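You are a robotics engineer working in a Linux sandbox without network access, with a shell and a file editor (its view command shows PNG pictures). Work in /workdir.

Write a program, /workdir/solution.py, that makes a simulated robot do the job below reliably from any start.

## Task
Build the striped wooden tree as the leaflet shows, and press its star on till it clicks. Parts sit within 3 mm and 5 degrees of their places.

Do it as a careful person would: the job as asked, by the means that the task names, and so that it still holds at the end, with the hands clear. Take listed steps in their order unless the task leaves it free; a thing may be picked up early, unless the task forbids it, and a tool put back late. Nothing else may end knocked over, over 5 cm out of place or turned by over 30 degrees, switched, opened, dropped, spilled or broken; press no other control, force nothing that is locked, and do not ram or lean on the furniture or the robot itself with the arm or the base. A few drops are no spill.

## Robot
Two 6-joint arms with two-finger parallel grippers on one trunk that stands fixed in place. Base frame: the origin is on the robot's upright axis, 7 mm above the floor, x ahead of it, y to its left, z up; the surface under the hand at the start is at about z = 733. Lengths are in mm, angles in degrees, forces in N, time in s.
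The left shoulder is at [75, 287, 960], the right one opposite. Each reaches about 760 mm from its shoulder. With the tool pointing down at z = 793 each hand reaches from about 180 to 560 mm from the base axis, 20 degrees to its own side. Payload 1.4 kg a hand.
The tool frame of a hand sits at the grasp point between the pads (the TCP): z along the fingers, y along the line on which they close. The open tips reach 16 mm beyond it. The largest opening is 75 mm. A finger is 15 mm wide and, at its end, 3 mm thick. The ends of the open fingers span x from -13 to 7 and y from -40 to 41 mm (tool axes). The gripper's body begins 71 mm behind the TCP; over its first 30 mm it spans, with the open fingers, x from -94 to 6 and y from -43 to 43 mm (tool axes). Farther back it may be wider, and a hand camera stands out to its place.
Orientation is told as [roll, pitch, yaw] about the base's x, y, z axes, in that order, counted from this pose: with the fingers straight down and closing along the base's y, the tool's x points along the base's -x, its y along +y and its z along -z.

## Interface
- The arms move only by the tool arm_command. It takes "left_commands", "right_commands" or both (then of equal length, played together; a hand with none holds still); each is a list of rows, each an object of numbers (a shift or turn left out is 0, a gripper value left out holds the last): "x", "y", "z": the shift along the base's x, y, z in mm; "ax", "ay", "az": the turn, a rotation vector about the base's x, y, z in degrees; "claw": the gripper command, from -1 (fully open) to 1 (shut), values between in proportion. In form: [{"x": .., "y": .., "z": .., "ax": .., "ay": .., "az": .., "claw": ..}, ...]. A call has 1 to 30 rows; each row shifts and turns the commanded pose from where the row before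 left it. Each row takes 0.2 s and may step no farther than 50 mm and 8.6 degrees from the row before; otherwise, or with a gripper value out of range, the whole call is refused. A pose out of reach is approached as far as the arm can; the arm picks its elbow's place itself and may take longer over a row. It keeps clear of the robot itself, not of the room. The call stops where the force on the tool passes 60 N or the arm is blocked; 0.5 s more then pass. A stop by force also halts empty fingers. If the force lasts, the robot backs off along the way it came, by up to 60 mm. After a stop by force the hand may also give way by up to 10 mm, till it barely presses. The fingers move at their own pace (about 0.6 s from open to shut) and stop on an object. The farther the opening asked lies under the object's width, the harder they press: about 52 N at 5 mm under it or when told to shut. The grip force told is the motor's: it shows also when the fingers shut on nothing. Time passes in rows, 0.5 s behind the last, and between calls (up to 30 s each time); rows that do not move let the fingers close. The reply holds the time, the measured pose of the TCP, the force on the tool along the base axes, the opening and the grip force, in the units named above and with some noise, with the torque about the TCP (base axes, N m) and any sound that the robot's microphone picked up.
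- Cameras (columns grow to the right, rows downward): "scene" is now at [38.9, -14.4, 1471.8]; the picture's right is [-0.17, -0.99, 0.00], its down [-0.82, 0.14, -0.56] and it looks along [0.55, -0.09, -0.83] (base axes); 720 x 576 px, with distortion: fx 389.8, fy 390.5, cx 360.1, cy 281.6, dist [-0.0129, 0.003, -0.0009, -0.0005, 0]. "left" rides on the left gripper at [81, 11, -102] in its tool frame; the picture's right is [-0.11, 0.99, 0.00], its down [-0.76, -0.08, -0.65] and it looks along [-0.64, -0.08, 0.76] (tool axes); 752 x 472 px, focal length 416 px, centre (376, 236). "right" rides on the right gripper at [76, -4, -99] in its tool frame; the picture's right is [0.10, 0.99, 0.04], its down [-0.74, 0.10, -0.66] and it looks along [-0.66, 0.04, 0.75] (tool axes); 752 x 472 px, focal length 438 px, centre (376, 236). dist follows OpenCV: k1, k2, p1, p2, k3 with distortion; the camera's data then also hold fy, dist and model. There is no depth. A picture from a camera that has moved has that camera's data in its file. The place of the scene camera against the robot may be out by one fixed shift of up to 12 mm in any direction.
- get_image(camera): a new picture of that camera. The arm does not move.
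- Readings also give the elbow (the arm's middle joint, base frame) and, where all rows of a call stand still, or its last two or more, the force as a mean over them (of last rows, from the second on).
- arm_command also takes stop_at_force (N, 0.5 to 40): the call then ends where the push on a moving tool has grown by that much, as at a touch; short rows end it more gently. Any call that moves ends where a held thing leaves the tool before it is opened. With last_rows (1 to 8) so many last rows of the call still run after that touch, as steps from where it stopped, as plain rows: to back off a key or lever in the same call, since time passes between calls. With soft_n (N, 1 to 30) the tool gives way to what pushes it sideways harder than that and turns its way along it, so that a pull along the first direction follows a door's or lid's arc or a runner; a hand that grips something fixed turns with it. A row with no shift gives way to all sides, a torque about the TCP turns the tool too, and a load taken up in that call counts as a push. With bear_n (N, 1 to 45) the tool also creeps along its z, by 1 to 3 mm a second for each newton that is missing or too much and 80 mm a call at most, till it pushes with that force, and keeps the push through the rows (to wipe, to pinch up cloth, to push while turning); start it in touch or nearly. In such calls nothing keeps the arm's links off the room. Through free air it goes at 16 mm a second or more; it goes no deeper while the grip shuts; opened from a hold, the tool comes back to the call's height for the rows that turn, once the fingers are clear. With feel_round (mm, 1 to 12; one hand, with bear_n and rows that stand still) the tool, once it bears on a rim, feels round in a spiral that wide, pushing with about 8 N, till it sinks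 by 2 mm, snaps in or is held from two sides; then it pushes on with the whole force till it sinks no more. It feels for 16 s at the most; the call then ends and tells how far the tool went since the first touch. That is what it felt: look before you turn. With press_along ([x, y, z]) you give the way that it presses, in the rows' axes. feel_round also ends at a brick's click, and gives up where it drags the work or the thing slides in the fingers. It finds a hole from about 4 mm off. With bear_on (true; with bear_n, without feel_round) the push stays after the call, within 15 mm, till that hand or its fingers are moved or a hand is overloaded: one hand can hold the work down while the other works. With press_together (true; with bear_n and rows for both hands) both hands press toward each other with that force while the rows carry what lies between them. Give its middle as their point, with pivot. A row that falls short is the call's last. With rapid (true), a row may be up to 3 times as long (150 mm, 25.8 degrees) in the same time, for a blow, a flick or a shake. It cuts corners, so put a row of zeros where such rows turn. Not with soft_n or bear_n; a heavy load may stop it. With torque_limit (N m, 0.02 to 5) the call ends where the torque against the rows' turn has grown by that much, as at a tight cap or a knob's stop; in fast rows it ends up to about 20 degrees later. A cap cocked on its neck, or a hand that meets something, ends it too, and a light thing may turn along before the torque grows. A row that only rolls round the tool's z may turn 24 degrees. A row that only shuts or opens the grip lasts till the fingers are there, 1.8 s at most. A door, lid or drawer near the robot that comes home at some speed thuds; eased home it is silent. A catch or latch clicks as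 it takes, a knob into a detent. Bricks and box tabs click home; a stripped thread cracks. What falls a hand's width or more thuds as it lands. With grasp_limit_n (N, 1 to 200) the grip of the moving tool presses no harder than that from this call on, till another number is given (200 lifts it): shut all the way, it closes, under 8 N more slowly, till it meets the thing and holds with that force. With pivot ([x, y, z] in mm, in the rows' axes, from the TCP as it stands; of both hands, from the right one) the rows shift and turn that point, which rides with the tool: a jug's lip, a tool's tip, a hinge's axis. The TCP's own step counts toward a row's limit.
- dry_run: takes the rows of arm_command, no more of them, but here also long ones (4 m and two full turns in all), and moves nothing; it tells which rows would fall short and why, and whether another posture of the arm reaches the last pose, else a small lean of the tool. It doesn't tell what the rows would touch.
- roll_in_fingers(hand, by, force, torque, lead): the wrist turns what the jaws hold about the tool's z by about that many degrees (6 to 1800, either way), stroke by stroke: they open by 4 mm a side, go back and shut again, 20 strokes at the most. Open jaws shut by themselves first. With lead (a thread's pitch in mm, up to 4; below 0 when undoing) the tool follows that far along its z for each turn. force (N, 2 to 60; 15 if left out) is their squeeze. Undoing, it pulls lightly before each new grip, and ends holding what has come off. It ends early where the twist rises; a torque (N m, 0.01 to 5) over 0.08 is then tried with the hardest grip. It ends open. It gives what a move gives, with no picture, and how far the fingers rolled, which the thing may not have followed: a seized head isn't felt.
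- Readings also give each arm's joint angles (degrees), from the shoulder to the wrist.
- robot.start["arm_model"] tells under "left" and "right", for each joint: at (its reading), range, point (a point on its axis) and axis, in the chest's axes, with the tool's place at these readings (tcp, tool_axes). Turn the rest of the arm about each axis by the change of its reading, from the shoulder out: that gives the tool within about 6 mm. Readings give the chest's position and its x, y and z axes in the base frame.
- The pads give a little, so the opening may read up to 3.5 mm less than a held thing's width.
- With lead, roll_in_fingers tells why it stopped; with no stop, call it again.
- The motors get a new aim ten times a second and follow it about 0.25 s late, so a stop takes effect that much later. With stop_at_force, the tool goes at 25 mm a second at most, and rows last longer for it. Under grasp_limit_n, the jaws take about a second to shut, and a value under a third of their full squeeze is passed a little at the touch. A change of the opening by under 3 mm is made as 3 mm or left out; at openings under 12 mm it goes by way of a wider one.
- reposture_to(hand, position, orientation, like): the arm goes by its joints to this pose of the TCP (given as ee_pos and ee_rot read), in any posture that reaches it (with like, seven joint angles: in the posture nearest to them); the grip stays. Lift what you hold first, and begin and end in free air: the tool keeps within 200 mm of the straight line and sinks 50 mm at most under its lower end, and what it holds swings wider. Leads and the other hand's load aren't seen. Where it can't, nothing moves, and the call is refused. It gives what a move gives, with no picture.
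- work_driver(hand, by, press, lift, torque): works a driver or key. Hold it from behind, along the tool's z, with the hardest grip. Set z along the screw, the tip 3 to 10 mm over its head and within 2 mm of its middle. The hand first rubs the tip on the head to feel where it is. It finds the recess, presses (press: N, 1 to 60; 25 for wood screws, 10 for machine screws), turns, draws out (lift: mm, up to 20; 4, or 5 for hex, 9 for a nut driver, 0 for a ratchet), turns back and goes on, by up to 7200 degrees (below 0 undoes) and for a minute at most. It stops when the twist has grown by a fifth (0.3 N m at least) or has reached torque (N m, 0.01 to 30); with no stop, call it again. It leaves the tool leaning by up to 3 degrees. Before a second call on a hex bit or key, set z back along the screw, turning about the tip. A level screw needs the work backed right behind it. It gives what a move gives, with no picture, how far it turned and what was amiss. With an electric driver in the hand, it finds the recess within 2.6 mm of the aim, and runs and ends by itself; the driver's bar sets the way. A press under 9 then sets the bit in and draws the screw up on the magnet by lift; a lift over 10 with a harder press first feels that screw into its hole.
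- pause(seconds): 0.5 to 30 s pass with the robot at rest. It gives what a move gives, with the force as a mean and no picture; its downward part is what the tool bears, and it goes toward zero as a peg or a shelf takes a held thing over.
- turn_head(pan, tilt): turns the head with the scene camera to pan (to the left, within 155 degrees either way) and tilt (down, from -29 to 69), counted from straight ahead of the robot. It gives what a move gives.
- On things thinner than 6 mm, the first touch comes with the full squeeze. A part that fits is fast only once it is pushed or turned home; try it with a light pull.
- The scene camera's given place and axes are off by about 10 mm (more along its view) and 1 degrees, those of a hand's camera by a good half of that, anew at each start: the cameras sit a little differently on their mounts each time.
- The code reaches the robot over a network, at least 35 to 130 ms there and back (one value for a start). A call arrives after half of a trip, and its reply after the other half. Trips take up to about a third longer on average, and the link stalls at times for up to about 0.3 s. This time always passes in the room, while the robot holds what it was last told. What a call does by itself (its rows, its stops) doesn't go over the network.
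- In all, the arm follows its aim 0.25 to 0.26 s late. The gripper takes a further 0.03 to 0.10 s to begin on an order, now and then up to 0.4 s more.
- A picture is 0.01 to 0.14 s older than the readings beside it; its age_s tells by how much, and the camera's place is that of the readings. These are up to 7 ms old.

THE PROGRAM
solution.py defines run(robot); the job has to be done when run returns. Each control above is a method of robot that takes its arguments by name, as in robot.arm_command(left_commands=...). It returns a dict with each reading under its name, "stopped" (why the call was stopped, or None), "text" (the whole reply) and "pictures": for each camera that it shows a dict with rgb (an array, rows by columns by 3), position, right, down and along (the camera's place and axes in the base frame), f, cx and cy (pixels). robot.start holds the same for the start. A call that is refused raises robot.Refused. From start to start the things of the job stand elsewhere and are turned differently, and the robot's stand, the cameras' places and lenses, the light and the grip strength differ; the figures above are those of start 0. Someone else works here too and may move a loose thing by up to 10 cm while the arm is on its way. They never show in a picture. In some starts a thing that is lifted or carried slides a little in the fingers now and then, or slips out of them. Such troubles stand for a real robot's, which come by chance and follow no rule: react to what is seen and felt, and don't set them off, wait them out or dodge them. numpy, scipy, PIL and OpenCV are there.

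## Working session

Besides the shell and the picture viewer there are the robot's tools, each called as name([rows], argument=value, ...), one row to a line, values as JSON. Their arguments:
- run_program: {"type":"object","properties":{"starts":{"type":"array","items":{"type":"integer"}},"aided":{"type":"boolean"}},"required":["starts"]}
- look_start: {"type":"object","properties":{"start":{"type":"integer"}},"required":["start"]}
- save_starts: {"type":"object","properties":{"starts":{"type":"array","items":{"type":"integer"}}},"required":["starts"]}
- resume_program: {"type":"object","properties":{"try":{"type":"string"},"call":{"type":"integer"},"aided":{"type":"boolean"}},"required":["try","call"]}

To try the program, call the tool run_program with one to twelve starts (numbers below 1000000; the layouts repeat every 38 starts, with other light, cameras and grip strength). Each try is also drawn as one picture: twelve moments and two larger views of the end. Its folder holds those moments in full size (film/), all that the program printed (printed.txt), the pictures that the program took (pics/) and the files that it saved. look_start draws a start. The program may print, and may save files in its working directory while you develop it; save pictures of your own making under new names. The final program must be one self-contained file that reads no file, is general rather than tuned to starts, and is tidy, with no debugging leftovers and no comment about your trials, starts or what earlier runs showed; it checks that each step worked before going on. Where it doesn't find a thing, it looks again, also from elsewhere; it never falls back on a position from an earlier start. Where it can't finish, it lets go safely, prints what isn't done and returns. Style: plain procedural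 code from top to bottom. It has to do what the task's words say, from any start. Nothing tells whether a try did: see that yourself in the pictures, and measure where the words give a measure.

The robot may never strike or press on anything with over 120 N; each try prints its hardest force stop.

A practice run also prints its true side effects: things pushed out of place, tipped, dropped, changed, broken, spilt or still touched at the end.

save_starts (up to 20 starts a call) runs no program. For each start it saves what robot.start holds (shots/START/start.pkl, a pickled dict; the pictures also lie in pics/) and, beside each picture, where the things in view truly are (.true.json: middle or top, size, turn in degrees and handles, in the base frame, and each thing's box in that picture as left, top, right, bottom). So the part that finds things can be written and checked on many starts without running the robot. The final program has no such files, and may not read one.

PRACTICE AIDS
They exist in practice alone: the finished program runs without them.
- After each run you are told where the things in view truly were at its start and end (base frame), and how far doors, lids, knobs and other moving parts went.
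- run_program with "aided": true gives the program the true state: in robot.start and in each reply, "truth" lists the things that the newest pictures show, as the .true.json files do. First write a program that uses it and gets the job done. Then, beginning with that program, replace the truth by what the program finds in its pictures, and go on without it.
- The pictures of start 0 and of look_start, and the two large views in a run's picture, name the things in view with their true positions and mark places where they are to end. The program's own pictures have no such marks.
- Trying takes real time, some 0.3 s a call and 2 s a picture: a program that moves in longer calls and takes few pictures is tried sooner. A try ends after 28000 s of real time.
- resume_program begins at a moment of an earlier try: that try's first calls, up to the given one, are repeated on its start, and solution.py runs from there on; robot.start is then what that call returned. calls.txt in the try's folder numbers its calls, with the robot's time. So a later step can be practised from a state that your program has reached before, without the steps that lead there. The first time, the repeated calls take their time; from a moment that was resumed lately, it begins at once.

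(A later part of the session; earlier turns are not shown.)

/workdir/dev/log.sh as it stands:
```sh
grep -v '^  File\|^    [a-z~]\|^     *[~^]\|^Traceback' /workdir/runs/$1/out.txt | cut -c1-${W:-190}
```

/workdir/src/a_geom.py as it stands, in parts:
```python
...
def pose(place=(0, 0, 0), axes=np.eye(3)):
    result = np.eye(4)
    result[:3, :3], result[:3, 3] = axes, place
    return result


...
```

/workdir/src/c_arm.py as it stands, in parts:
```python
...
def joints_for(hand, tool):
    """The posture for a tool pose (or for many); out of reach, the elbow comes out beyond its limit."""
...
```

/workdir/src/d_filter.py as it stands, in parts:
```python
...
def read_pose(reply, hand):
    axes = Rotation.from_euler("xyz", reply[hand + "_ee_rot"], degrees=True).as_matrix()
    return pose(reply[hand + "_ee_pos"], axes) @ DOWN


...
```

run_program(starts=[14,20,6,8,18,10,32,4,0,3])

```text
start 14: the program ran to its end; ended at 815 s after 470 calls; force stops 0; side effects: none; picture: runs/022_start14/film.png
truly, at the start (base frame, mm): tree foot middle [565.0, -37.0, 853.0], turned 21.0 degrees; tree trunk middle [397.0, -79.0, 764.0], turned -163.0 degrees; green tree slat middle [520.0, -369.0, 760.0], turned 165.0 degrees; red tree slat middle [529.0, 204.0, 760.0], turned 44.0 degrees; teal tree slat middle [393.0, -350.0, 760.0], turned -113.0 degrees; orange tree slat middle [368.0, 103.0, 760.0], turned -107.0 degrees; cream tree slat middle [633.0, 159.0, 760.0], turned 24.0 degrees; purple tree slat middle [334.0, -112.0, 760.0], turned 77.0 degrees; blue tree slat middle [377.0, 208.0, 760.0], turned 15.0 degrees; pink tree slat middle [612.0, -270.0, 760.0], turned -143.0 degrees; tree star middle [387.0, -194.0, 785.0],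 turned -84.0 degrees; tree parts board middle [486.0, -79.0, 753.0], turned -92.0 degrees
truly, at the end (base frame, mm): tree foot middle [473.0, 23.0, 853.0], turned 0.0 degrees; green tree slat middle [473.0, 23.0, 809.0], turned 180.0 degrees; red tree slat middle [473.0, 23.0, 827.0], turned 0.0 degrees; teal tree slat middle [473.0, 23.0, 844.0], turned 180.0 degrees; orange tree slat middle [473.0, 23.0, 862.0], turned 0.0 degrees; cream tree slat middle [473.0, 23.0, 880.0], turned 0.0 degrees; purple tree slat middle [473.0, 23.0, 898.0], turned 0.0 degrees; blue tree slat middle [473.0, 23.0, 915.0], turned 0.0 degrees; pink tree slat middle [473.0, 23.0, 933.0], turned 180.0 degrees; tree star middle [473.0, 23.0, 976.0], turned 1.0 degrees
The tree is built and its star has clicked on.

start 20: the program ran to its end; ended at 867 s after 484 calls; force stops 0; side effects: none; picture: runs/022_start20/film.png
truly, at the start (base frame, mm): tree foot middle [525.0, 46.0, 844.0], turned -71.0 degrees; tree trunk middle [374.0, -3.0, 756.0], turned 8.0 degrees; green tree slat middle [387.0, -146.0, 752.0], turned 123.0 degrees; red tree slat middle [325.0, 179.0, 752.0], turned 130.0 degrees; teal tree slat middle [673.0, -58.0, 752.0], turned -166.0 degrees; orange tree slat middle [209.0, 121.0, 752.0], turned -74.0 degrees; cream tree slat middle [461.0, 250.0, 746.0], turned 124.0 degrees; purple tree slat middle [622.0, -230.0, 752.0], turned -47.0 degrees; blue tree slat middle [293.0, 141.0, 752.0], turned 131.0 degrees; pink tree slat middle [714.0, -150.0, 752.0], turned -28.0 degrees; tree star middle [459.0, -165.0, 776.0], turned -55.0 degrees; tree parts board middle [465.0, -36.0, 744.0], turned -52.0 degrees; painted t-shirt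 middle [276.0, 521.0, 769.0], its own corners (two of the hem, then the upper outer ends) [[336.0, 573.0, 739.0], [284.0, 522.0, 738.0], [177.0, 568.0, 738.0], [367.0, 493.0, 738.0]], the middle of its top edge [196.0, 487.0, 742.0], 20% lying open
truly, at the end (base frame, mm): tree foot middle [501.0, -6.0, 844.0], turned 2.0 degrees; tree trunk middle [501.0, -6.0, 779.0], turned 2.0 degrees; green tree slat middle [501.0, -6.0, 801.0], turned -178.0 degrees; red tree slat middle [501.0, -6.0, 818.0], turned -178.0 degrees; teal tree slat middle [501.0, -6.0, 836.0], turned -178.0 degrees; orange tree slat middle [501.0, -6.0, 853.0], turned -178.0 degrees; cream tree slat middle [501.0, -6.0, 871.0], turned -178.0 degrees; purple tree slat middle [501.0, -6.0, 889.0], turned 2.0 degrees; blue tree slat middle [501.0, -6.0, 906.0], turned 2.0 degrees; pink tree slat middle [501.0, -6.0, 924.0], turned 2.0 degrees; tree star middle [501.0, -6.0, 968.0], turned 2.0 degrees; painted t-shirt middle [276.0, 521.0, 769.0], its own corners (two of the hem, then the upper outer ends) [[336.0, 573.0, 739.0], [284.0, 522.0, 738.0], [177.0, 568.0, 738.0], [367.0, 493.0, 738.0]], the middle of its top edge [196.0, 487.0, 742.0], 20% lying open
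The tree is built and its star has clicked on.

start 6: the program ran to its end; ended at 1029 s after 577 calls; force stops 0; side effects: none; picture: runs/022_start6/film.png
truly, at the start (base frame, mm): tree foot middle [435.0, -3.0, 856.0], turned 140.0 degrees; tree trunk middle [332.0, -17.0, 766.0], turned 36.0 degrees; green tree slat middle [444.0, 246.0, 762.0], turned 91.0 degrees; red tree slat middle [308.0, -353.0, 762.0], turned 78.0 degrees; teal tree slat middle [459.0, -180.0, 762.0], turned -46.0 degrees; orange tree slat middle [332.0, 198.0, 762.0], turned 168.0 degrees; cream tree slat middle [551.0, 247.0, 762.0], turned -117.0 degrees; purple tree slat middle [323.0, -103.0, 762.0], turned -115.0 degrees; blue tree slat middle [303.0, 279.0, 762.0], turned -142.0 degrees; pink tree slat middle [195.0, -133.0, 762.0], turned -105.0 degrees; tree star middle [263.0, -76.0, 786.0], turned 76.0 degrees; tree parts board middle [368.0, 1.0, 754.0], turned -104.0 degrees; tree leaflet middle [654.0, -92.0, 880.0], turned -102.0 degrees
truly, at the end (base frame, mm): tree foot middle [314.0, 80.0, 856.0], turned 180.0 degrees; tree trunk middle [314.0, 80.0, 790.0], turned -1.0 degrees; green tree slat middle [314.0, 80.0, 812.0], turned 0.0 degrees; red tree slat middle [314.0, 80.0, 829.0], turned -180.0 degrees; teal tree slat middle [314.0, 80.0, 847.0], turned 0.0 degrees; orange tree slat middle [315.0, 80.0, 865.0], turned -180.0 degrees; cream tree slat middle [314.0, 80.0, 883.0], turned -180.0 degrees; purple tree slat middle [314.0, 80.0, 901.0], turned 0.0 degrees; blue tree slat middle [314.0, 80.0, 919.0], turned 180.0 degrees; pink tree slat middle [385.0, -54.0, 762.0], turned -143.0 degrees; tree star middle [263.0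, -76.0, 786.0], turned 76.0 degrees
Not done; not on the tree: pink, star

start 8: the program ran to its end; ended at 923 s after 615 calls; force stops 0; side effects: none; picture: runs/022_start8/film.png
truly, at the start (base frame, mm): tree foot middle [564.0, -46.0, 836.0], turned -76.0 degrees; tree trunk middle [385.0, -45.0, 752.0], turned 150.0 degrees; green tree slat middle [435.0, 219.0, 749.0], turned -3.0 degrees; red tree slat middle [361.0, -236.0, 749.0], turned -108.0 degrees; teal tree slat middle [624.0, -344.0, 749.0], turned -42.0 degrees; orange tree slat middle [290.0, 170.0, 749.0], turned 90.0 degrees; cream tree slat middle [540.0, 269.0, 749.0], turned -66.0 degrees; purple tree slat middle [386.0, -369.0, 749.0], turned 54.0 degrees; blue tree slat middle [552.0, 184.0, 749.0], turned -10.0 degrees; pink tree slat middle [401.0, -251.0, 749.0], turned 104.0 degrees; tree star middle [404.0, -103.0, 772.0], turned 101.0 degrees; tree parts board middle [458.0, -26.0, 742.0], turned -80.0 degrees; painted t-shirt middle [556.0, 570.0, 766.0], its own corners (two of the hem, then the upper outer ends) [[634.0, 586.0, 736.0], [564.0, 567.0, 736.0], [493.0, 660.0, 736.0], [622.0, 502.0, 736.0]], the middle of its top edge [470.0, 580.0, 740.0], 20% lying open
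truly, at the end (base frame, mm): tree foot middle [422.0, 57.0, 836.0], turned -2.0 degrees; tree trunk middle [422.0, 57.0, 774.0], turned 178.0 degrees; green tree slat middle [422.0, 57.0, 795.0], turned -2.0 degrees; red tree slat middle [422.0, 57.0, 812.0], turned 178.0 degrees; teal tree slat middle [422.0, 57.0, 828.0], turned -2.0 degrees; orange tree slat middle [422.0, 57.0, 845.0], turned 178.0 degrees; cream tree slat middle [422.0, 57.0, 862.0], turned -2.0 degrees; purple tree slat middle [422.0, 57.0, 878.0], turned -2.0 degrees; blue tree slat middle [422.0, 57.0, 895.0], turned -2.0 degrees; pink tree slat middle [422.0, 57.0, 912.0], turned 178.0 degrees; tree star middle [422.0, 57.0, 953.0], turned -3.0 degrees; painted t-shirt middle [556.0, 570.0, 766.0], its own corners (two of the hem, then the upper outer ends) [[634.0, 586.0, 736.0], [564.0, 567.0, 736.0], [493.0, 660.0, 736.0], [622.0, 502.0, 736.0]], the middle of its top edge [470.0, 580.0, 740.0], 20% lying open
truly, parts that move: white gift mailer left inner wall turns from 90 (shut) to 0 (open) degrees: 0 at the start, 0 to 0 on the way, 0 at the end
The tree is built and its star has clicked on.

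start 18: the program ran to its end; ended at 742 s after 422 calls; force stops 0; side effects: none; picture: runs/022_start18/film.png
truly, at the start (base frame, mm): tree foot middle [407.0, -42.0, 844.0], turned -154.0 degrees; tree trunk middle [289.0, -32.0, 759.0], turned -93.0 degrees; green tree slat middle [420.0, 139.0, 755.0], turned -134.0 degrees; red tree slat middle [383.0, -384.0, 755.0], turned -97.0 degrees; teal tree slat middle [303.0, -383.0, 755.0], turned 92.0 degrees; orange tree slat middle [279.0, 163.0, 755.0], turned 81.0 degrees; cream tree slat middle [539.0, 153.0, 754.0], turned -144.0 degrees; purple tree slat middle [240.0, -297.0, 755.0], turned -100.0 degrees; blue tree slat middle [203.0, -78.0, 749.0], turned -94.0 degrees; pink tree slat middle [363.0, -251.0, 755.0], turned 165.0 degrees; tree star middle [276.0, -204.0, 778.0], turned 85.0 degrees; tree parts board middle [363.0, -116.0, 748.0], turned -95.0 degrees; tree leaflet middle [645.0, -240.0, 874.0], turned -102.0 degrees
truly, at the end (base frame, mm): tree foot middle [410.0, -40.0, 844.0], turned -158.0 degrees; tree trunk middle [410.0, -40.0, 781.0], turned -157.0 degrees; green tree slat middle [410.0, -40.0, 802.0], turned -157.0 degrees; red tree slat middle [410.0, -40.0, 819.0], turned 23.0 degrees; teal tree slat middle [410.0, -40.0, 836.0], turned -157.0 degrees; orange tree slat middle [410.0, -40.0, 853.0], turned 23.0 degrees; cream tree slat middle [410.0, -40.0, 870.0], turned -158.0 degrees; purple tree slat middle [410.0, -40.0, 887.0], turned -158.0 degrees; blue tree slat middle [410.0, -40.0, 904.0], turned -157.0 degrees; pink tree slat middle [410.0, -39.0, 921.0], turned -158.0 degrees; tree star middle [410.0, -40.0, 962.0], turned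 21.0 degrees
The tree is built and its star has clicked on.

start 10: the program ran to its end; ended at 807 s after 451 calls; force stops 0; side effects: none; picture: runs/022_start10/film.png
truly, at the start (base frame, mm): tree foot middle [246.0, -31.0, 841.0], turned -7.0 degrees; tree trunk middle [312.0, 43.0, 753.0], turned 167.0 degrees; green tree slat middle [407.0, 200.0, 749.0], turned 95.0 degrees; red tree slat middle [211.0, -372.0, 749.0], turned -88.0 degrees; teal tree slat middle [465.0, -305.0, 749.0], turned 141.0 degrees; orange tree slat middle [229.0, 90.0, 749.0], turned 72.0 degrees; cream tree slat middle [458.0, 116.0, 749.0], turned -121.0 degrees; purple tree slat middle [486.0, -237.0, 749.0], turned 46.0 degrees; blue tree slat middle [250.0, 219.0, 749.0], turned -108.0 degrees; pink tree slat middle [285.0, -255.0, 749.0], turned -106.0 degrees; tree star middle [279.0, -147.0, 773.0], turned 86.0 degrees; tree parts board middle [352.0, -65.0, 741.0], turned -93.0 degrees; tree leaflet middle [661.0, 2.0, 867.0], turned -96.0 degrees
truly, at the end (base frame, mm): tree foot middle [246.0, -31.0, 841.0], turned -9.0 degrees; tree trunk middle [245.0, -31.0, 776.0], turned 171.0 degrees; green tree slat middle [245.0, -31.0, 797.0], turned -9.0 degrees; red tree slat middle [245.0, -31.0, 815.0], turned -9.0 degrees; teal tree slat middle [245.0, -31.0, 832.0], turned 173.0 degrees; orange tree slat middle [245.0, -31.0, 850.0], turned -9.0 degrees; cream tree slat middle [245.0, -31.0, 867.0], turned -9.0 degrees; purple tree slat middle [245.0, -31.0, 885.0], turned -9.0 degrees; blue tree slat middle [246.0, -31.0, 902.0], turned -9.0 degrees; pink tree slat middle [245.0, -31.0, 920.0], turned 171.0 degrees; tree star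 middle [246.0, -31.0, 963.0], turned -9.0 degrees; painted t-shirt middle [568.0, 494.0, 766.0], its own corners (two of the hem, then the upper outer ends) [[647.0, 494.0, 736.0], [575.0, 490.0, 735.0], [525.0, 595.0, 735.0], [618.0, 414.0, 735.0]], the middle of its top edge [486.0, 521.0, 739.0], 20% lying open
The tree is built and its star has clicked on.

start 32: the program ran to its end; ended at 946 s after 535 calls; force stops 0; side effects: none; picture: runs/022_start32/film.png
truly, at the start (base frame, mm): tree foot middle [401.0, -35.0, 839.0], turned -41.0 degrees; tree trunk middle [288.0, -66.0, 753.0], turned 83.0 degrees; green tree slat middle [440.0, 199.0, 749.0], turned 84.0 degrees; red tree slat middle [434.0, -356.0, 749.0], turned 26.0 degrees; teal tree slat middle [226.0, -153.0, 749.0], turned 75.0 degrees; orange tree slat middle [276.0, 144.0, 749.0], turned 53.0 degrees; cream tree slat middle [554.0, 98.0, 743.0], turned 80.0 degrees; purple tree slat middle [403.0, -227.0, 749.0], turned 131.0 degrees; blue tree slat middle [365.0, 146.0, 749.0], turned -24.0 degrees; pink tree slat middle [190.0, -237.0, 749.0], turned -178.0 degrees; tree star middle [265.0, -143.0, 773.0], turned 80.0 degrees; tree parts board middle [361.0, -64.0, 742.0], turned -100.0 degrees; tree leaflet middle [676.0, -73.0, 867.0], turned -102.0 degrees
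truly, at the end (base frame, mm): tree foot middle [408.0, -44.0, 839.0], turned -40.0 degrees; tree trunk middle [408.0, -44.0, 776.0], turned 140.0 degrees; green tree slat middle [408.0, -44.0, 796.0], turned -40.0 degrees; red tree slat middle [408.0, -44.0, 813.0], turned -40.0 degrees; teal tree slat middle [408.0, -44.0, 831.0], turned 140.0 degrees; orange tree slat middle [408.0, -44.0, 848.0], turned 140.0 degrees; cream tree slat middle [408.0, -44.0, 865.0], turned 140.0 degrees; purple tree slat middle [408.0, -44.0, 882.0], turned -40.0 degrees; blue tree slat middle [408.0, -44.0, 899.0], turned -40.0 degrees; pink tree slat middle [179.0, -246.0, 751.0], turned 166.0 degrees; tree star middle [351.0, -154.0, 748.0], turned 120.0 degrees
Not done; not on the tree: pink, star

start 4: the program ran to its end; ended at 950 s after 548 calls; force stops 0; side effects: none; picture: runs/022_start4/film.png
truly, at the start (base frame, mm): tree foot middle [549.0, 85.0, 841.0], turned -177.0 degrees; tree trunk middle [440.0, 48.0, 750.0], turned -115.0 degrees; green tree slat middle [512.0, 268.0, 746.0], turned -89.0 degrees; red tree slat middle [389.0, -226.0, 746.0], turned -64.0 degrees; teal tree slat middle [623.0, -307.0, 746.0], turned -105.0 degrees; orange tree slat middle [354.0, 237.0, 746.0], turned 94.0 degrees; cream tree slat middle [570.0, 261.0, 746.0], turned 96.0 degrees; purple tree slat middle [375.0, -328.0, 746.0], turned 179.0 degrees; blue tree slat middle [458.0, 278.0, 746.0], turned 50.0 degrees; pink tree slat middle [595.0, -126.0, 746.0], turned -104.0 degrees; tree star middle [427.0, -70.0, 771.0], turned 79.0 degrees; tree parts board middle [497.0, 19.0, 739.0], turned -89.0 degrees
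truly, at the end (base frame, mm): tree foot middle [529.0, -8.0, 841.0], turned -179.0 degrees; green tree slat middle [528.0, -8.0, 796.0], turned 3.0 degrees; red tree slat middle [529.0, -8.0, 814.0], turned 1.0 degrees; teal tree slat middle [529.0, -8.0, 832.0], turned -179.0 degrees; orange tree slat middle [528.0, -8.0, 850.0], turned -179.0 degrees; cream tree slat middle [529.0, -8.0, 868.0], turned -178.0 degrees; purple tree slat middle [529.0, -8.0, 886.0], turned -179.0 degrees; blue tree slat middle [528.0, -8.0, 904.0], turned 2.0 degrees; pink tree slat middle [529.0, -8.0, 922.0], turned -178.0 degrees; tree star middle [529.0, -8.0, 966.0], turned 0.0 degrees
The tree is built and its star has clicked on.

start 0: the program ran to its end; ended at 805 s after 446 calls; force stops 0; side effects: none; picture: runs/022_start0/film.png
truly, at the start (base frame, mm): tree foot middle [561.0, -71.0, 840.0], turned -173.0 degrees; tree trunk middle [406.0, -123.0, 752.0], turned 164.0 degrees; green tree slat middle [632.0, 88.0, 748.0], turned -5.0 degrees; red tree slat middle [500.0, -454.0, 748.0], turned 68.0 degrees; teal tree slat middle [578.0, -206.0, 748.0], turned 175.0 degrees; orange tree slat middle [463.0, 109.0, 748.0], turned 49.0 degrees; cream tree slat middle [372.0, 221.0, 748.0], turned -84.0 degrees; purple tree slat middle [315.0, -337.0, 748.0], turned 131.0 degrees; blue tree slat middle [357.0, 31.0, 748.0], turned -105.0 degrees; pink tree slat middle [313.0, -158.0, 748.0], turned -125.0 degrees; tree star middle [345.0, -209.0, 772.0], turned 78.0 degrees; tree parts board middle [446.0, -131.0, 740.0], turned -102.0 degrees
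truly, at the end (base frame, mm): tree foot middle [470.0, -28.0, 840.0], turned -179.0 degrees; tree trunk middle [471.0, -28.0, 775.0], turned -179.0 degrees; green tree slat middle [471.0, -28.0, 796.0], turned 1.0 degrees; red tree slat middle [470.0, -28.0, 814.0], turned -179.0 degrees; teal tree slat middle [471.0, -28.0, 831.0], turned -179.0 degrees; orange tree slat middle [471.0, -28.0, 849.0], turned 1.0 degrees; cream tree slat middle [470.0, -28.0, 866.0], turned 1.0 degrees; purple tree slat middle [471.0, -28.0, 884.0], turned -179.0 degrees; blue tree slat middle [471.0, -28.0, 901.0], turned 1.0 degrees; pink tree slat middle [471.0, -28.0, 919.0], turned -179.0 degrees; tree star middle [470.0, -28.0, 962.0], turned 1.0 degrees
The tree is built and its star has clicked on.

start 3: the program ran to its end; ended at 1554 s after 1088 calls; force stops 0; side effects: none; picture: runs/022_start3/film.png
truly, at the start (base frame, mm): tree foot middle [491.0, 148.0, 840.0], turned 54.0 degrees; tree trunk middle [359.0, 128.0, 756.0], turned 68.0 degrees; green tree slat middle [393.0, 311.0, 752.0], turned -78.0 degrees; red tree slat middle [441.0, -226.0, 752.0], turned 12.0 degrees; teal tree slat middle [397.0, -51.0, 752.0], turned -77.0 degrees; orange tree slat middle [230.0, 136.0, 750.0], turned 99.0 degrees; cream tree slat middle [504.0, 293.0, 752.0], turned 4.0 degrees; purple tree slat middle [244.0, -135.0, 751.0], turned 106.0 degrees; blue tree slat middle [330.0, 266.0, 752.0], turned -66.0 degrees; pink tree slat middle [308.0, -232.0, 752.0], turned 79.0 degrees; tree star middle [317.0, 25.0, 775.0], turned 102.0 degrees; tree parts board middle [387.0, 95.0, 745.0], turned -88.0 degrees
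truly, at the end (base frame, mm): tree foot middle [441.0, 89.0, 840.0], turned 36.0 degrees; tree trunk middle [441.0, 89.0, 778.0], turned -144.0 degrees; green tree slat middle [441.0, 89.0, 799.0], turned -144.0 degrees; red tree slat middle [474.0, -119.0, 752.0], turned 55.0 degrees; teal tree slat middle [397.0, -51.0, 752.0], turned -77.0 degrees; orange tree slat middle [230.0, 136.0, 750.0], turned 99.0 degrees; cream tree slat middle [515.0, 297.0, 752.0], turned 3.0 degrees; purple tree slat middle [244.0, -135.0, 751.0], turned 105.0 degrees; blue tree slat middle [330.0, 266.0, 752.0], turned -66.0 degrees; pink tree slat middle [308.0, -232.0, 752.0], turned 79.0 degrees; tree star middle [317.0, 25.0, 775.0], turned 102.0 degrees
Not done; not on the tree: red, teal, orange, cream, purple, blue, pink, star
```

```bash
cd /workdir; for s in 14 20 8 18 10 4 0; do echo == $s; sh dev/log.sh 022_start$s | grep 'SETB\|>>>\|Error\| move\|drag\|scan\|make_way\|put_down'; done
```

```text
== 14
  31    55 move foot
  44    83  put_down left foot
  99   180  SETBACK the green part is not where it was
 462   794   >>> [('heard', 'snap')]
== 20
  31    56 move foot
  43    91  put_down left foot
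 265   482 make_way cream
 265   482  move cream
 265   482  drag cream
 400   727 make_way pink
 400   727  move pink
 419   756    SETBACK the right arm can't reach that far
 474   845   >>> [('heard', 'snap')]
== 8
  31    56 move foot
  44    81  put_down right foot
 512   795  SETBACK the star part did not go onto the post
 559   848  SETBACK the star part did not go onto the post
 606   902   >>> [('heard', 'snap')]
== 18
  32    61 move foot
 288   515 make_way blue
 288   515  move blue
 300   535   put_down left blue
 414   722   >>> [('heard', 'snap')]
== 10
  31    54 move foot
 103   191 make_way red
 103   191  move red
 115   214   put_down right red
 442   784   >>> [('heard', 'snap')]
== 4
  31    53 move foot
  46    81  put_down left foot
  55    98 make_way trunk
  55    98  move trunk
  67   118   put_down left trunk
 186   328 make_way teal
 186   328  move teal
 202   352    >>> [('stopped', 'stopped in row 8 (right hand): the held thing left the tool; the commanded pose is now the measured one')]
 202   352    SETBACK the right arm was stopped: stopped in row 8 (right hand): the held thing left the tool; the commanded pose is now the measured one
 217   379  SETBACK the teal part is not at the fingers
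 221   388 make_way teal
 221   388  move teal
 234   408    >>> [('stopped', 'stopped in row 8 (right hand): the held thing left the tool; the commanded pose is now the measured one')]
 234   408    SETBACK the right arm was stopped: stopped in row 8 (right hand): the held thing left the tool; the commanded pose is now the measured one
 254   438 put_down right teal
 274   478  >>> [('stopped', 'stopped in row 12 (right hand): the held thing left the tool; the commanded pose is now the measured one')]
 274   478  SETBACK the right arm was stopped: stopped in row 12 (right hand): the held thing left the tool; the commanded pose is now the measured one
 290   507  >>> [('stopped', 'stopped in row 11 (right hand): the held thing left the tool; the commanded pose is now the measured one')]
 290   507  SETBACK the right arm was stopped: stopped in row 11 (right hand): the held thing left the tool; the commanded pose is now the measured one
 539   930   >>> [('heard', 'snap')]
== 0
  31    57 move foot
  43    85  put_down right foot
 437   782   >>> [('heard', 'snap')]
```

View /workdir/runs/022_start0/film.png

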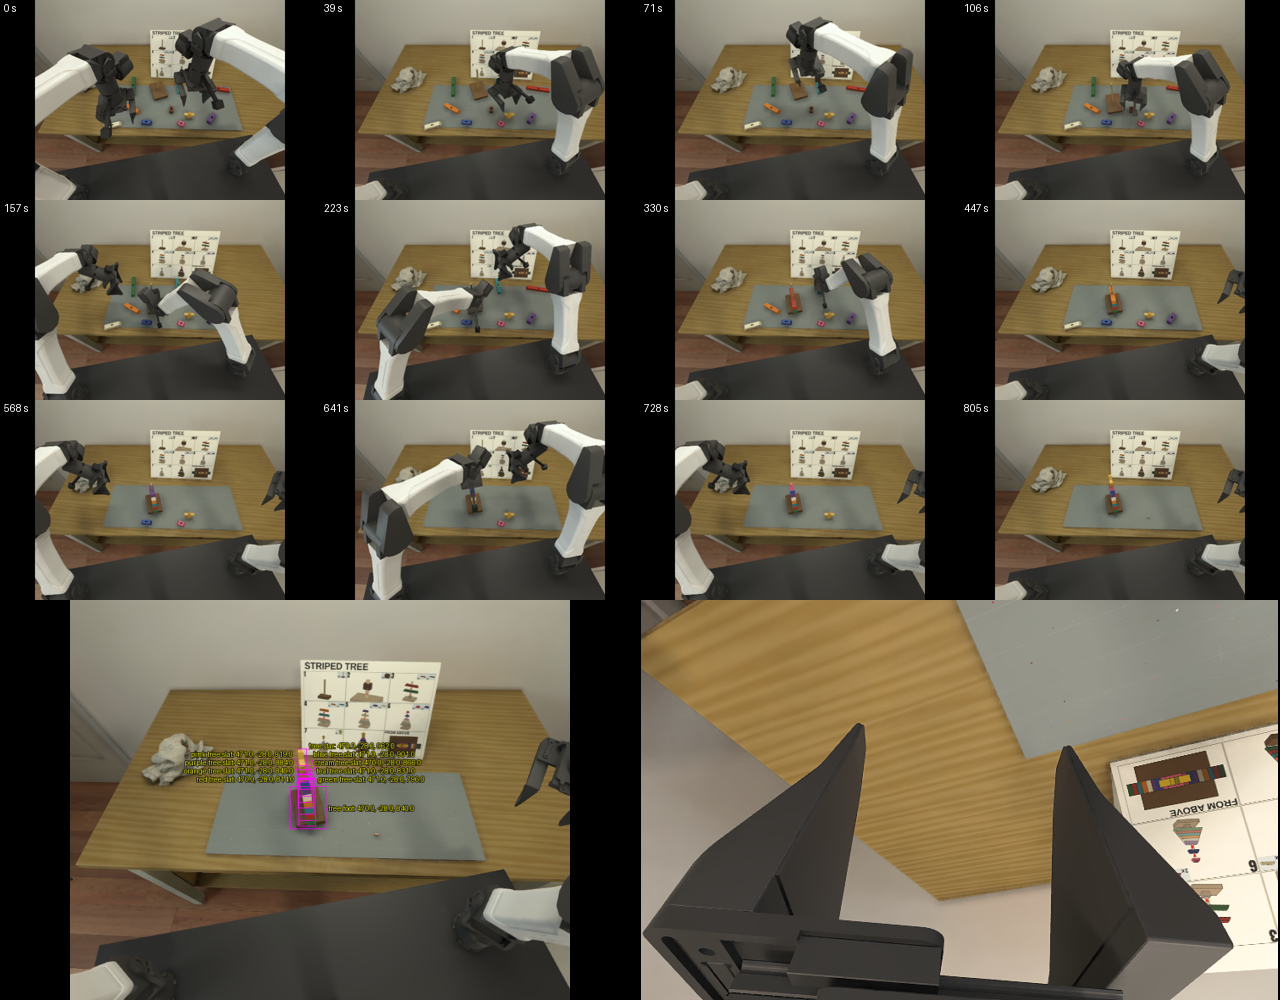

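```bash
cd /workdir && for s in 6 32 3; do echo == $s; sh dev/log.sh 022_start$s | grep 'SETB\|Error\| move\|drag\|scan\|make_way\|put_down' | cut -c1-130; done
```

```text
== 6
  32    59 move foot
  44   101  put_down left foot
 346   637 make_way pink
 346   637  move pink
 354   652     SETBACK the right arm was stopped: out of reach
 357   659 make_way pink
 357   659  move pink
 363   673    SETBACK the right arm was stopped: out of reach
 366   679 make_way pink
 366   679  move pink
 374   695     SETBACK the right arm was stopped: out of reach
 377   701 make_way pink
 377   701  move pink
 383   715    SETBACK the right arm was stopped: out of reach
 386   722 make_way pink
 386   722  move pink
 394   737     SETBACK the right arm was stopped: out of reach
 397   743 make_way pink
 397   743  move pink
 405   761     SETBACK the right arm was stopped: out of reach
 408   768 make_way pink
 408   768  move pink
 421   791   put_down right pink
 441   832  SETBACK the pink part is not at the fingers
 568  1001   SETBACK the pink part does not come in line with the post
 569  1006 put_down right pink
== 32
  31    60 move foot
 171   306 make_way teal
 171   306  move teal
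 182   326   put_down right teal
 280   494 make_way cream
 280   494  move cream
 280   494  drag cream
 429   757  SETBACK the pink part is not where it was
 431   760 scan pink
 464   818  SETBACK the pink part can't be found
 466   821 scan pink
 499   882  SETBACK the pink part can't be found
 501   885 scan pink
 534   942  SETBACK the pink part can't be found
== 3
  31    57 move foot
  43    83  put_down left foot
 105   200   SETBACK the left arm was stopped: stopped in row 30 (left hand): the held thing left the tool; the commanded pose is 
 109   209 make_way green
 109   209  move green
 120   227   put_down left green
 130   250 make_way green
 130   250  move green
 142   271   put_down left green
 150   290 make_way green
 150   290  move green
 163   313   put_down left green
 172   333 make_way green
 172   333  move green
 185   353   put_down left green
 194   372 make_way green
 194   372  move green
 205   389   put_down left green
 214   408 make_way green
 214   408  move green
 225   428   put_down left green
 234   448 make_way green
 234   448  move green
 247   467   put_down left green
 257   490 make_way green
 257   490  move green
 269   509   put_down left green
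 279   532 make_way green
 279   532  move green
 292   553   put_down left green
 301   574 make_way green
 301   574  move green
 313   593   put_down left green
 322   612 make_way green
 322   612  move green
 336   633   put_down left green
 345   652 make_way green
 345   652  move green
 348   657    SETBACK the green part lies elsewhere than was thought
 448   807  SETBACK the red part did not go onto the post
 474   840  SETBACK the red part did not go onto the post
 567   946   SETBACK the red part does not come in line with the post
 669  1062   SETBACK the red part does not come in line with the post
 771  1177   SETBACK the red part does not come in line with the post
 873  1293   SETBACK the red part does not come in line with the post
 976  1410   SETBACK the red part does not come in line with the post
1078  1526   SETBACK the red part does not come in line with the post
1079  1531 put_down right red
```

```bash
cd /workdir && sh dev/log.sh 022_start3 | awk '$1>=410 && $1<=530' | cut -c1-200
```

```text
 410   759  slid [ 5.  -1.9 -0.3 -0.1 -0.2  1.3] F [-0.3, 0.6, 0.6]
 411   759  look right 3  
 421   772  settled right False [ 1.8 -1.  -1.9 -0.7  2.   0.8]
 422   773 fingers 0 21.6 50.0
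 423   776 slid [ 6.9 -0.9 -1.1 -0.2 -0.4  0.6] F [-1.6, -0.4, -1.3]
 424   776 look right 2 red:0.82/2 inhand [-53.3   0.3  16.3]
 424   776 thread right red
 424   776  line_up right red
 428   788   look right 4 red:0.99/5 inhand [-55.7  -0.1  17.3] post [ 2.9 -0.3 30.   0.4 -0.3  0.9]
 429   788   look left 8 red:0.99/6 inhand [-54.4   0.   17. ] post [ 2.1 -1.3 30.   0.4 -0.2  1.1]
 430   790   slid [ 3.8 -0.3  4.7  0.8 -0.7  1.2] F [0.1, 0.5, 0.9]
 440   802   settled red False [ 2.1 -1.8  0.6 -0.2 -0.4  0.7]
 441   802   look right 5 red:1.00/3 inhand [-56.1  -0.2  17.3] post [ 0.7  1.   7.2 -0.2 -0.2  1.1]
 442   802   look left 8 red:1.00/3 inhand [-55.   -0.1  17.1] post [ 0.1  0.2  7.2 -0.2 -0.1  1.2]
 442   802  dip right red
 447   807  look right 4 red:1.00/2 inhand [-56.1  -0.2  17.5] post [22.   5.7 -0.1  1.1 -2.2  4.2]
 448   807  look left 8 red:1.00/4 inhand [-54.9  -0.1  17.2] post [21.1  4.6  0.   1.1 -2.   4.3]
 448   807  SETBACK the red part did not go onto the post
 449   809 fingers 0 21.4 49.9
 451   814 look scene 9 !trunk:0.15/1 inhand [-54.9  -0.1  17.2] post [23.7  2.3  0.6  1.2 -2.1  5. ]
 451   814 thread right red
 451   814  line_up right red
 454   820   look right 4 red:1.00/2 inhand [-56.2  -0.2  17.5] post [ 4.2 -1.2 26.6 -0.4 -0.3  1.2]
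 455   820   look left 8 red:1.00/4 inhand [-55.   -0.1  17.2] post [ 3.3 -2.  26.6 -0.4 -0.2  1.1]
 456   823   slid [ 5.1  0.7  3.3  0.5 -1.   1.1] F [0.2, 0.7, 0.2]
 466   835   settled red False [ 1.7 -1.5  1.5 -0.3 -0.2  0.8]
 467   835   look right 5 red:1.00/1 inhand [-56.2  -0.2  17.5] post [ 0.5  0.4  8.1 -0.2 -0.1  0.9]
 468   835   look left 8 red:1.00/3 inhand [-55.2  -0.1  17.2] post [-0.  -0.3  8.1 -0.2  0.   1. ]
 468   835  dip right red
 473   840  look right 3 red:1.00/2 inhand [-55.7  -0.2  17.5]
 474   840  look left 8 red:0.98/5 inhand [-54.7  -0.1  17.3]
 474   840  SETBACK the red part did not go onto the post
 475   842 fingers 0 21.4 49.9
 477   847 look scene 9 !trunk:0.18/1 inhand [-54.7  -0.1  17.3]
 477   847 thread right red
 477   847  line_up right red
 480   854   look right 5 red:1.00/1 inhand [-55.7  -0.2  17.5] post [ 3.8  0.3 26.7 -0.2 -0.3  1.3]
 481   854   look left 8 red:0.98/3 inhand [-55.4  -0.1  17.4] post [ 3.6  0.1 26.5 -0.3 -0.1  1.3]
 482   856   slid [ 5.1  0.1  0.8  0.2 -0.5  1.2] F [1.5, 1.0, 1.0]
 483   857   settled red True [-0.5 -0.5 -1.8 -0.8  0.1  1.1]
 484   857   look right 5 red:1.00/0 inhand [-56.   -0.2  17.6] post [-1.5  1.5  5.2 -0.8  0.1  1.2]
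 485   857   look left 8 red:1.00/3 inhand [-55.4  -0.2  17.3] post [-2.   1.   5.2 -0.8  0.3  1.3]
 495   870   settled red False [ 4.  -2.5 -0.4 -0.4 -0.1  0.4]
 496   870   look right 5 red:1.00/0 inhand [-56.   -0.2  17.6] post [ 4.  -1.9  6.8 -0.5 -0.3  0.4]
 497   870   look left 8 red:1.00/2 inhand [-55.3  -0.2  17.3] post [ 3.6 -2.3  6.7 -0.5 -0.1  0.5]
 507   883   settled red False [ 2.7 -1.8 -0.3 -0.6 -0.2  0.6]
 508   883   look right 5 red:1.00/0 inhand [-56.   -0.2  17.6] post [ 2.7 -0.8  6.7 -0.5 -0.3  0.5]
 509   883   look left 8 red:1.00/2 inhand [-55.4  -0.2  17.3] post [ 2.4 -1.2  6.7 -0.5 -0.1  0.6]
 519   896   settled red False [ 1.8 -3.4 -1.4 -0.8  0.1  0.5]
 520   896   look right 5 red:0.99/0 inhand [-56.   -0.2  17.5] post [ 1.8 -2.7  5.5 -0.8  0.   0.6]
 521   896   look left 8 red:1.00/3 inhand [-55.5  -0.2  17.4] post [ 1.5 -3.   5.4 -0.8  0.2  0.7]
```

```bash
cd /workdir && sh dev/log.sh 022_start3 | awk '$1>=92 && $1<=152' | cut -c1-200
```

```text
  94   179  look left 3  
  95   181  fingers 42 42.6 0.0
  97   184  look left 3  
  98   187  slid [-1.6  1.4 -1.2  0.3  0.3  0. ] F [0.2, 0.5, 0.5]
  99   187  look left 1  
 101   189  settled left True [-0.2  1.2 -0.3  0.8 -0.   0.1]
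 102   191 fingers 0 21.6 50.0
 103   193 slid [-0.8 -1.3 -0.4 -0.1  0.2 -0.1] F [0.6, -0.7, -2.0]
 104   193 look left 3 green:0.97/1 inhand [64.   0.2 18.5]
 104   193 thread left green
 104   193  line_up left green
 105   200   >>> [('stopped', 'stopped in row 30 (left hand): the held thing left the tool; the commanded pose is now the measured one')]
 105   200   SETBACK the left arm was stopped: stopped in row 30 (left hand): the held thing left the tool; the commanded pose is now the measured one
 106   202 fingers 0 0.0 38.3
 106   202 forget green
 109   209 look scene 9 !cream:0.43/6 
 109   209 search scene cream True (array([513.5, 300. , 736. ]), 3, 9)
 109   209 forget green
 109   209 search scene green True (array([449.5, 259.2, 747. ]), 117, 89)
 109   209 make_way green
 109   209  move green
 109   209   approach left green
 112   217    look left 7  
 113   218    fingers 37 36.8 0.0
 115   220    look left 6  
 116   223    slid [-0.4  0.9 -0.2  0.2 -0.  -0.1] F [0.2, -0.5, 1.3]
 117   223    look left 6  
 117   223    settled left True [ 0.4  1.4 -1.  -0.1 -0.8  0.1]
 118   225   fingers 0 16.1 50.4
 119   227   slid [-2.2 -0.2 -2.4  0.   0.2  0.1] F [0.6, 0.1, -1.9]
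 120   227   look left 8 green:0.98/1 inhand [63.3  8.2  8.4]
 120   227   put_down left green
 124   238    look left 1 green:0.85/0 inhand [63.4  8.6  8.5]
 125   240    slid [ 3.7 -2.2  0.3 -0.5 -0.9  0.1] F [0.0, 0.1, 0.1]
 125   240    settled green True [ 3.9 -2.3  1.1 -0.5 -0.9  0.1]
 125   240    let_go left green
 126   242     fingers 30 29.9 0.1
 127   244     slid [-0.1 -0.  -2.2  0.2 -0.2  0.3] F [0.2, 0.6, -0.7]
 127   244    forget green
 130   250 look scene 10  
 130   250 forget green
 130   250 search scene green True (array([410.9, 383.4, 746.6]), -168, 90)
 130   250 make_way green
 130   250  move green
 130   250   approach left green
 133   256    look left 2  
 134   258    fingers 37 36.8 0.0
 136   261    look left 2  
 137   265    slid [ 2.7  3.3  2.6  0.4 -0.5  0.2] F [-2.7, -1.0, 1.0]
 138   265    look left 2  
 139   267    settled left True [-0.7  0.7  0.5 -0.1  0.7 -0. ]
 140   268   fingers 0 16.3 49.7
 141   271   slid [ 1.1  0.1  1.5  0.1 -0.4 -0.1] F [-0.3, 1.0, -2.4]
 142   271   look left 2 green:0.92/0 inhand [6.6 7.9 8.2]
 142   271   put_down left green
 144   276    look left 2 green:0.86/0 inhand [6.8 8.  8.2]
 145   279    slid [ 2.6  0.3  0.4 -0.5 -0.9  0.1] F [-1.3, -1.1, 0.9]
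 145   279    settled green True [ 2.8  0.2  0.5 -0.5 -0.9  0.1]
 145   279    let_go left green
 146   281     fingers 30 30.4 0.1
 147   284     slid [-3.9 -0.1 -4.  -0.2  1.1  0. ] F [1.0, 0.9, -1.9]
 147   284    forget green
 150   290 look scene 10  
 150   290 forget green
 150   290 search scene green True (array([408.9, 404.8, 746.2]), -165, 90)
 150   290 make_way green
 150   290  move green
 150   290   approach left green
```

```bash
cd /workdir && cat dev/load.py; cat > dev/joints.py <<'E'
# usage: joints.py run hand first last
exec(open('/workdir/dev/load.py').read())
np.set_printoptions(precision=2, suppress=True, linewidth=220)
RUN=glob.glob('/workdir/runs/'+sys.argv[1])[0]; hand=sys.argv[2]; a,b=int(sys.argv[3]),int(sys.argv[4])
f=open(RUN+'/rec.pkl','rb');L=[]
while True:
    try: L.append(pickle.load(f))
    except EOFError: break
aim=read_pose(L[0][2],hand); prev=None
for i,(n,k,v) in enumerate(L):
    if n=='arm_command' and hand+'_commands' in k:
        aims=[]
        for r in k[hand+'_commands']:
            R=Rotation.from_rotvec([r['ax'],r['ay'],r['az']],degrees=True).as_matrix()
            aim=pose(aim[:3,3]+[r['x'],r['y'],r['z']],R@aim[:3,:3]); aims.append(joints_for(hand,aim))
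        j=joints_for(hand,read_pose(v,hand))
        if a<=i<=b:
            print(i,len(aims),'cmd',aims[0]-prev,'last',aims[-1]-j,'moved',j-prev,'at',j.round(1), v['text'][:int(os.environ.get('T',0))])
        if v['stopped'] or 'out of reach' in v['text']: aim=read_pose(v,hand)
        prev=j
E
python dev/joints.py 022_start3 right 430 447
```

```text
import glob,pickle,json,sys,time,os
for _f in sorted(glob.glob('/workdir/src/*.py')): exec(compile(open(_f).read(),_f,'exec'))
np.set_printoptions(precision=2,suppress=True,linewidth=190)
if 'DRAG' not in globals(): DRAG=STICK=np.zeros(6)
def short(n): return n.split()[0] if 'slat' in n else n.split()[-1]
def truths(st):
    T={}
    for k in('scene','left','right'):
        for t in json.load(open(f'/workdir/shots/{st}/pics/000_{k}.true.json'))['things']: T[short(t['name'])]=t
    return T
def middle(w,n):
    c=carried(where(w,n),np.array([[0,0,SHAPES[n].size[2]*w.scale/2]]))[0];return c
def draw(w,v,fits=None,cover=True):
    im=np.ascontiguousarray(v.shot['rgb'][...,::-1]).copy()
    if cover:
        e=cv2.morphologyEx((v.cover<FAR).astype(np.uint8),cv2.MORPH_GRADIENT,np.ones((2,2)))>0;im[e]=(255,120,0)
        e=cv2.morphologyEx(board_area(w,v,0).astype(np.uint8),cv2.MORPH_GRADIENT,np.ones((2,2)))>0;im[e]=(0,255,255)
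    for n,f in (fits or {}).items():
        if f is None: continue
        for u,m in zip(f.samples.pixels,f.met):
            x,y=np.round(u).astype(int);im[max(y,0):y+2,max(x,0):x+2]=(0,255,0) if m>.5 else (0,0,255)
    return im
def sheet(ims,cols,out,sc=1):
    ims=[cv2.resize(i,None,fx=sc,fy=sc,interpolation=cv2.INTER_AREA) for i in ims]
    H=max(i.shape[0] for i in ims);W=max(i.shape[1] for i in ims)
    ims=[np.pad(i,((0,H-i.shape[0]),(0,W-i.shape[1]),(0,0))) for i in ims]
    while len(ims)%cols: ims.append(ims[0]*0)
    cv2.imwrite(out,np.vstack([np.hstack(ims[k:k+cols]) for k in range(0,len(ims),cols)]))
430 7 cmd [ 0.79  0.47  1.09 -1.57  1.29  1.4 ] last [ 1.27  1.13  0.61 -0.4   2.37  2.64] moved [ 0.15  0.18  4.16 -4.94  0.06  0.03] at [47.2 26.5 81.4 36.7 97.4  2.4] 
431 3 cmd [ 2.02  1.42 -0.33  1.35  3.48  3.21] last [ 0.49 -0.07 -0.35  0.63  0.71  1.38] moved [ 0.19  0.35  0.02 -0.03  0.7   0.17] at [47.4 26.8 81.4 36.7 98.1  2.6] 
432 3 cmd [ 1.65 -0.42 -0.33  1.59  2.51  2.99] last [ 0.63 -0.44 -0.28  0.58  0.76  1.35] moved [-0.15  0.01 -0.05  0.04 -0.07  0.04] at [47.2 26.8 81.4 36.7 98.1  2.7] 
433 3 cmd [ 1.92 -0.42 -0.33  1.86  2.6   2.94] last [ 0.55 -0.42 -0.32  0.52  0.57  1.36] moved [ 0.08  0.   -0.01  0.12  0.18 -0.01] at [47.3 26.8 81.4 36.8 98.3  2.7] 
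434 3 cmd [ 1.78 -0.42 -0.33  1.96  2.36  2.96] last [ 0.51 -0.41 -0.37  0.16  0.62  1.4 ] moved [ 0.04 -0.01  0.03  0.37 -0.05 -0.03] at [47.4 26.8 81.4 37.2 98.2  2.6] 
435 3 cmd [ 1.7  -0.42 -0.33  1.58  2.42  3.  ] last [ 0.49 -0.44 -0.33  0.13  0.55  1.3 ] moved [ 0.01  0.01  0.   -0.    0.06  0.09] at [47.4 26.8 81.4 37.2 98.3  2.7] 
436 3 cmd [ 1.69 -0.42 -0.33  1.72  2.35  2.89] last [ 0.52 -0.42 -0.34  0.13  0.58  1.32] moved [-0.02 -0.    0.   -0.   -0.01 -0.02] at [47.4 26.8 81.4 37.2 98.3  2.7] 
437 3 cmd [ 1.72 -0.42 -0.33  1.85  2.36  2.9 ] last [ 0.46 -0.44 -0.3  -0.18  0.62  1.35] moved [ 0.05  0.02 -0.03  0.31 -0.04 -0.03] at [47.4 26.9 81.4 37.5 98.2  2.7] 
438 3 cmd [ 1.62 -0.42 -0.33 -1.47  2.41  2.95] last [ 0.48 -0.46 -0.26 -0.19  0.64  1.31] moved [-0.02  0.04 -0.07 -0.56 -0.02  0.05] at [47.4 26.9 81.3 36.9 98.2  2.7] 
439 3 cmd [ 1.66 -0.42 -0.33  2.3   2.46  2.89] last [ 0.45 -0.45 -0.29  0.28  0.7   1.36] moved [ 0.03  0.02 -0.05  0.21 -0.05 -0.05] at [47.4 26.9 81.3 37.1 98.1  2.7] 
440 3 cmd [ 1.6  -0.42 -0.33  2.3   2.52  2.96] last [ 0.48 -0.35 -0.46  0.08  0.63  1.38] moved [-0.03 -0.07  0.13  0.25  0.07 -0.01] at [47.4 26.9 81.4 37.4 98.2  2.7] 
443 3 cmd [ 0.02  2.63 -0.48 -0.26 -0.01  0.02] last [ 0.79 -0.3   0.26 -0.02  0.64  1.23] moved [-0.77  1.54 -0.74 -0.25 -0.65 -1.21] at [46.6 28.4 80.7 37.1 97.6  1.4] 
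444 3 cmd [-0.    2.01 -0.33 -0.37  0.06 -0.  ] last [ 0.49  0.43 -0.14  0.33  0.72  1.  ] moved [-0.49  0.38 -0.19 -0.72 -0.66 -1.  ] at [46.1 28.8 80.5 36.4 96.9  0.4] 
445 3 cmd [-0.    2.22 -0.33 -0.38  0.06 -0.  ] last [ 0.41  0.46 -0.33  0.84  0.75  1.  ] moved [-0.41  0.32 -0.   -1.23 -0.69 -1.  ] at [45.7 29.1 80.5 35.2 96.2 -0.6] 
446 3 cmd [ 0.    2.54 -0.33 -0.38  0.05 -0.  ] last [ 0.67  0.35 -0.08  0.74  1.16  1.1 ] moved [-0.67  0.49 -0.25 -1.14 -1.11 -1.1 ] at [45.1 29.6 80.2 34.  95.1 -1.7] 
```

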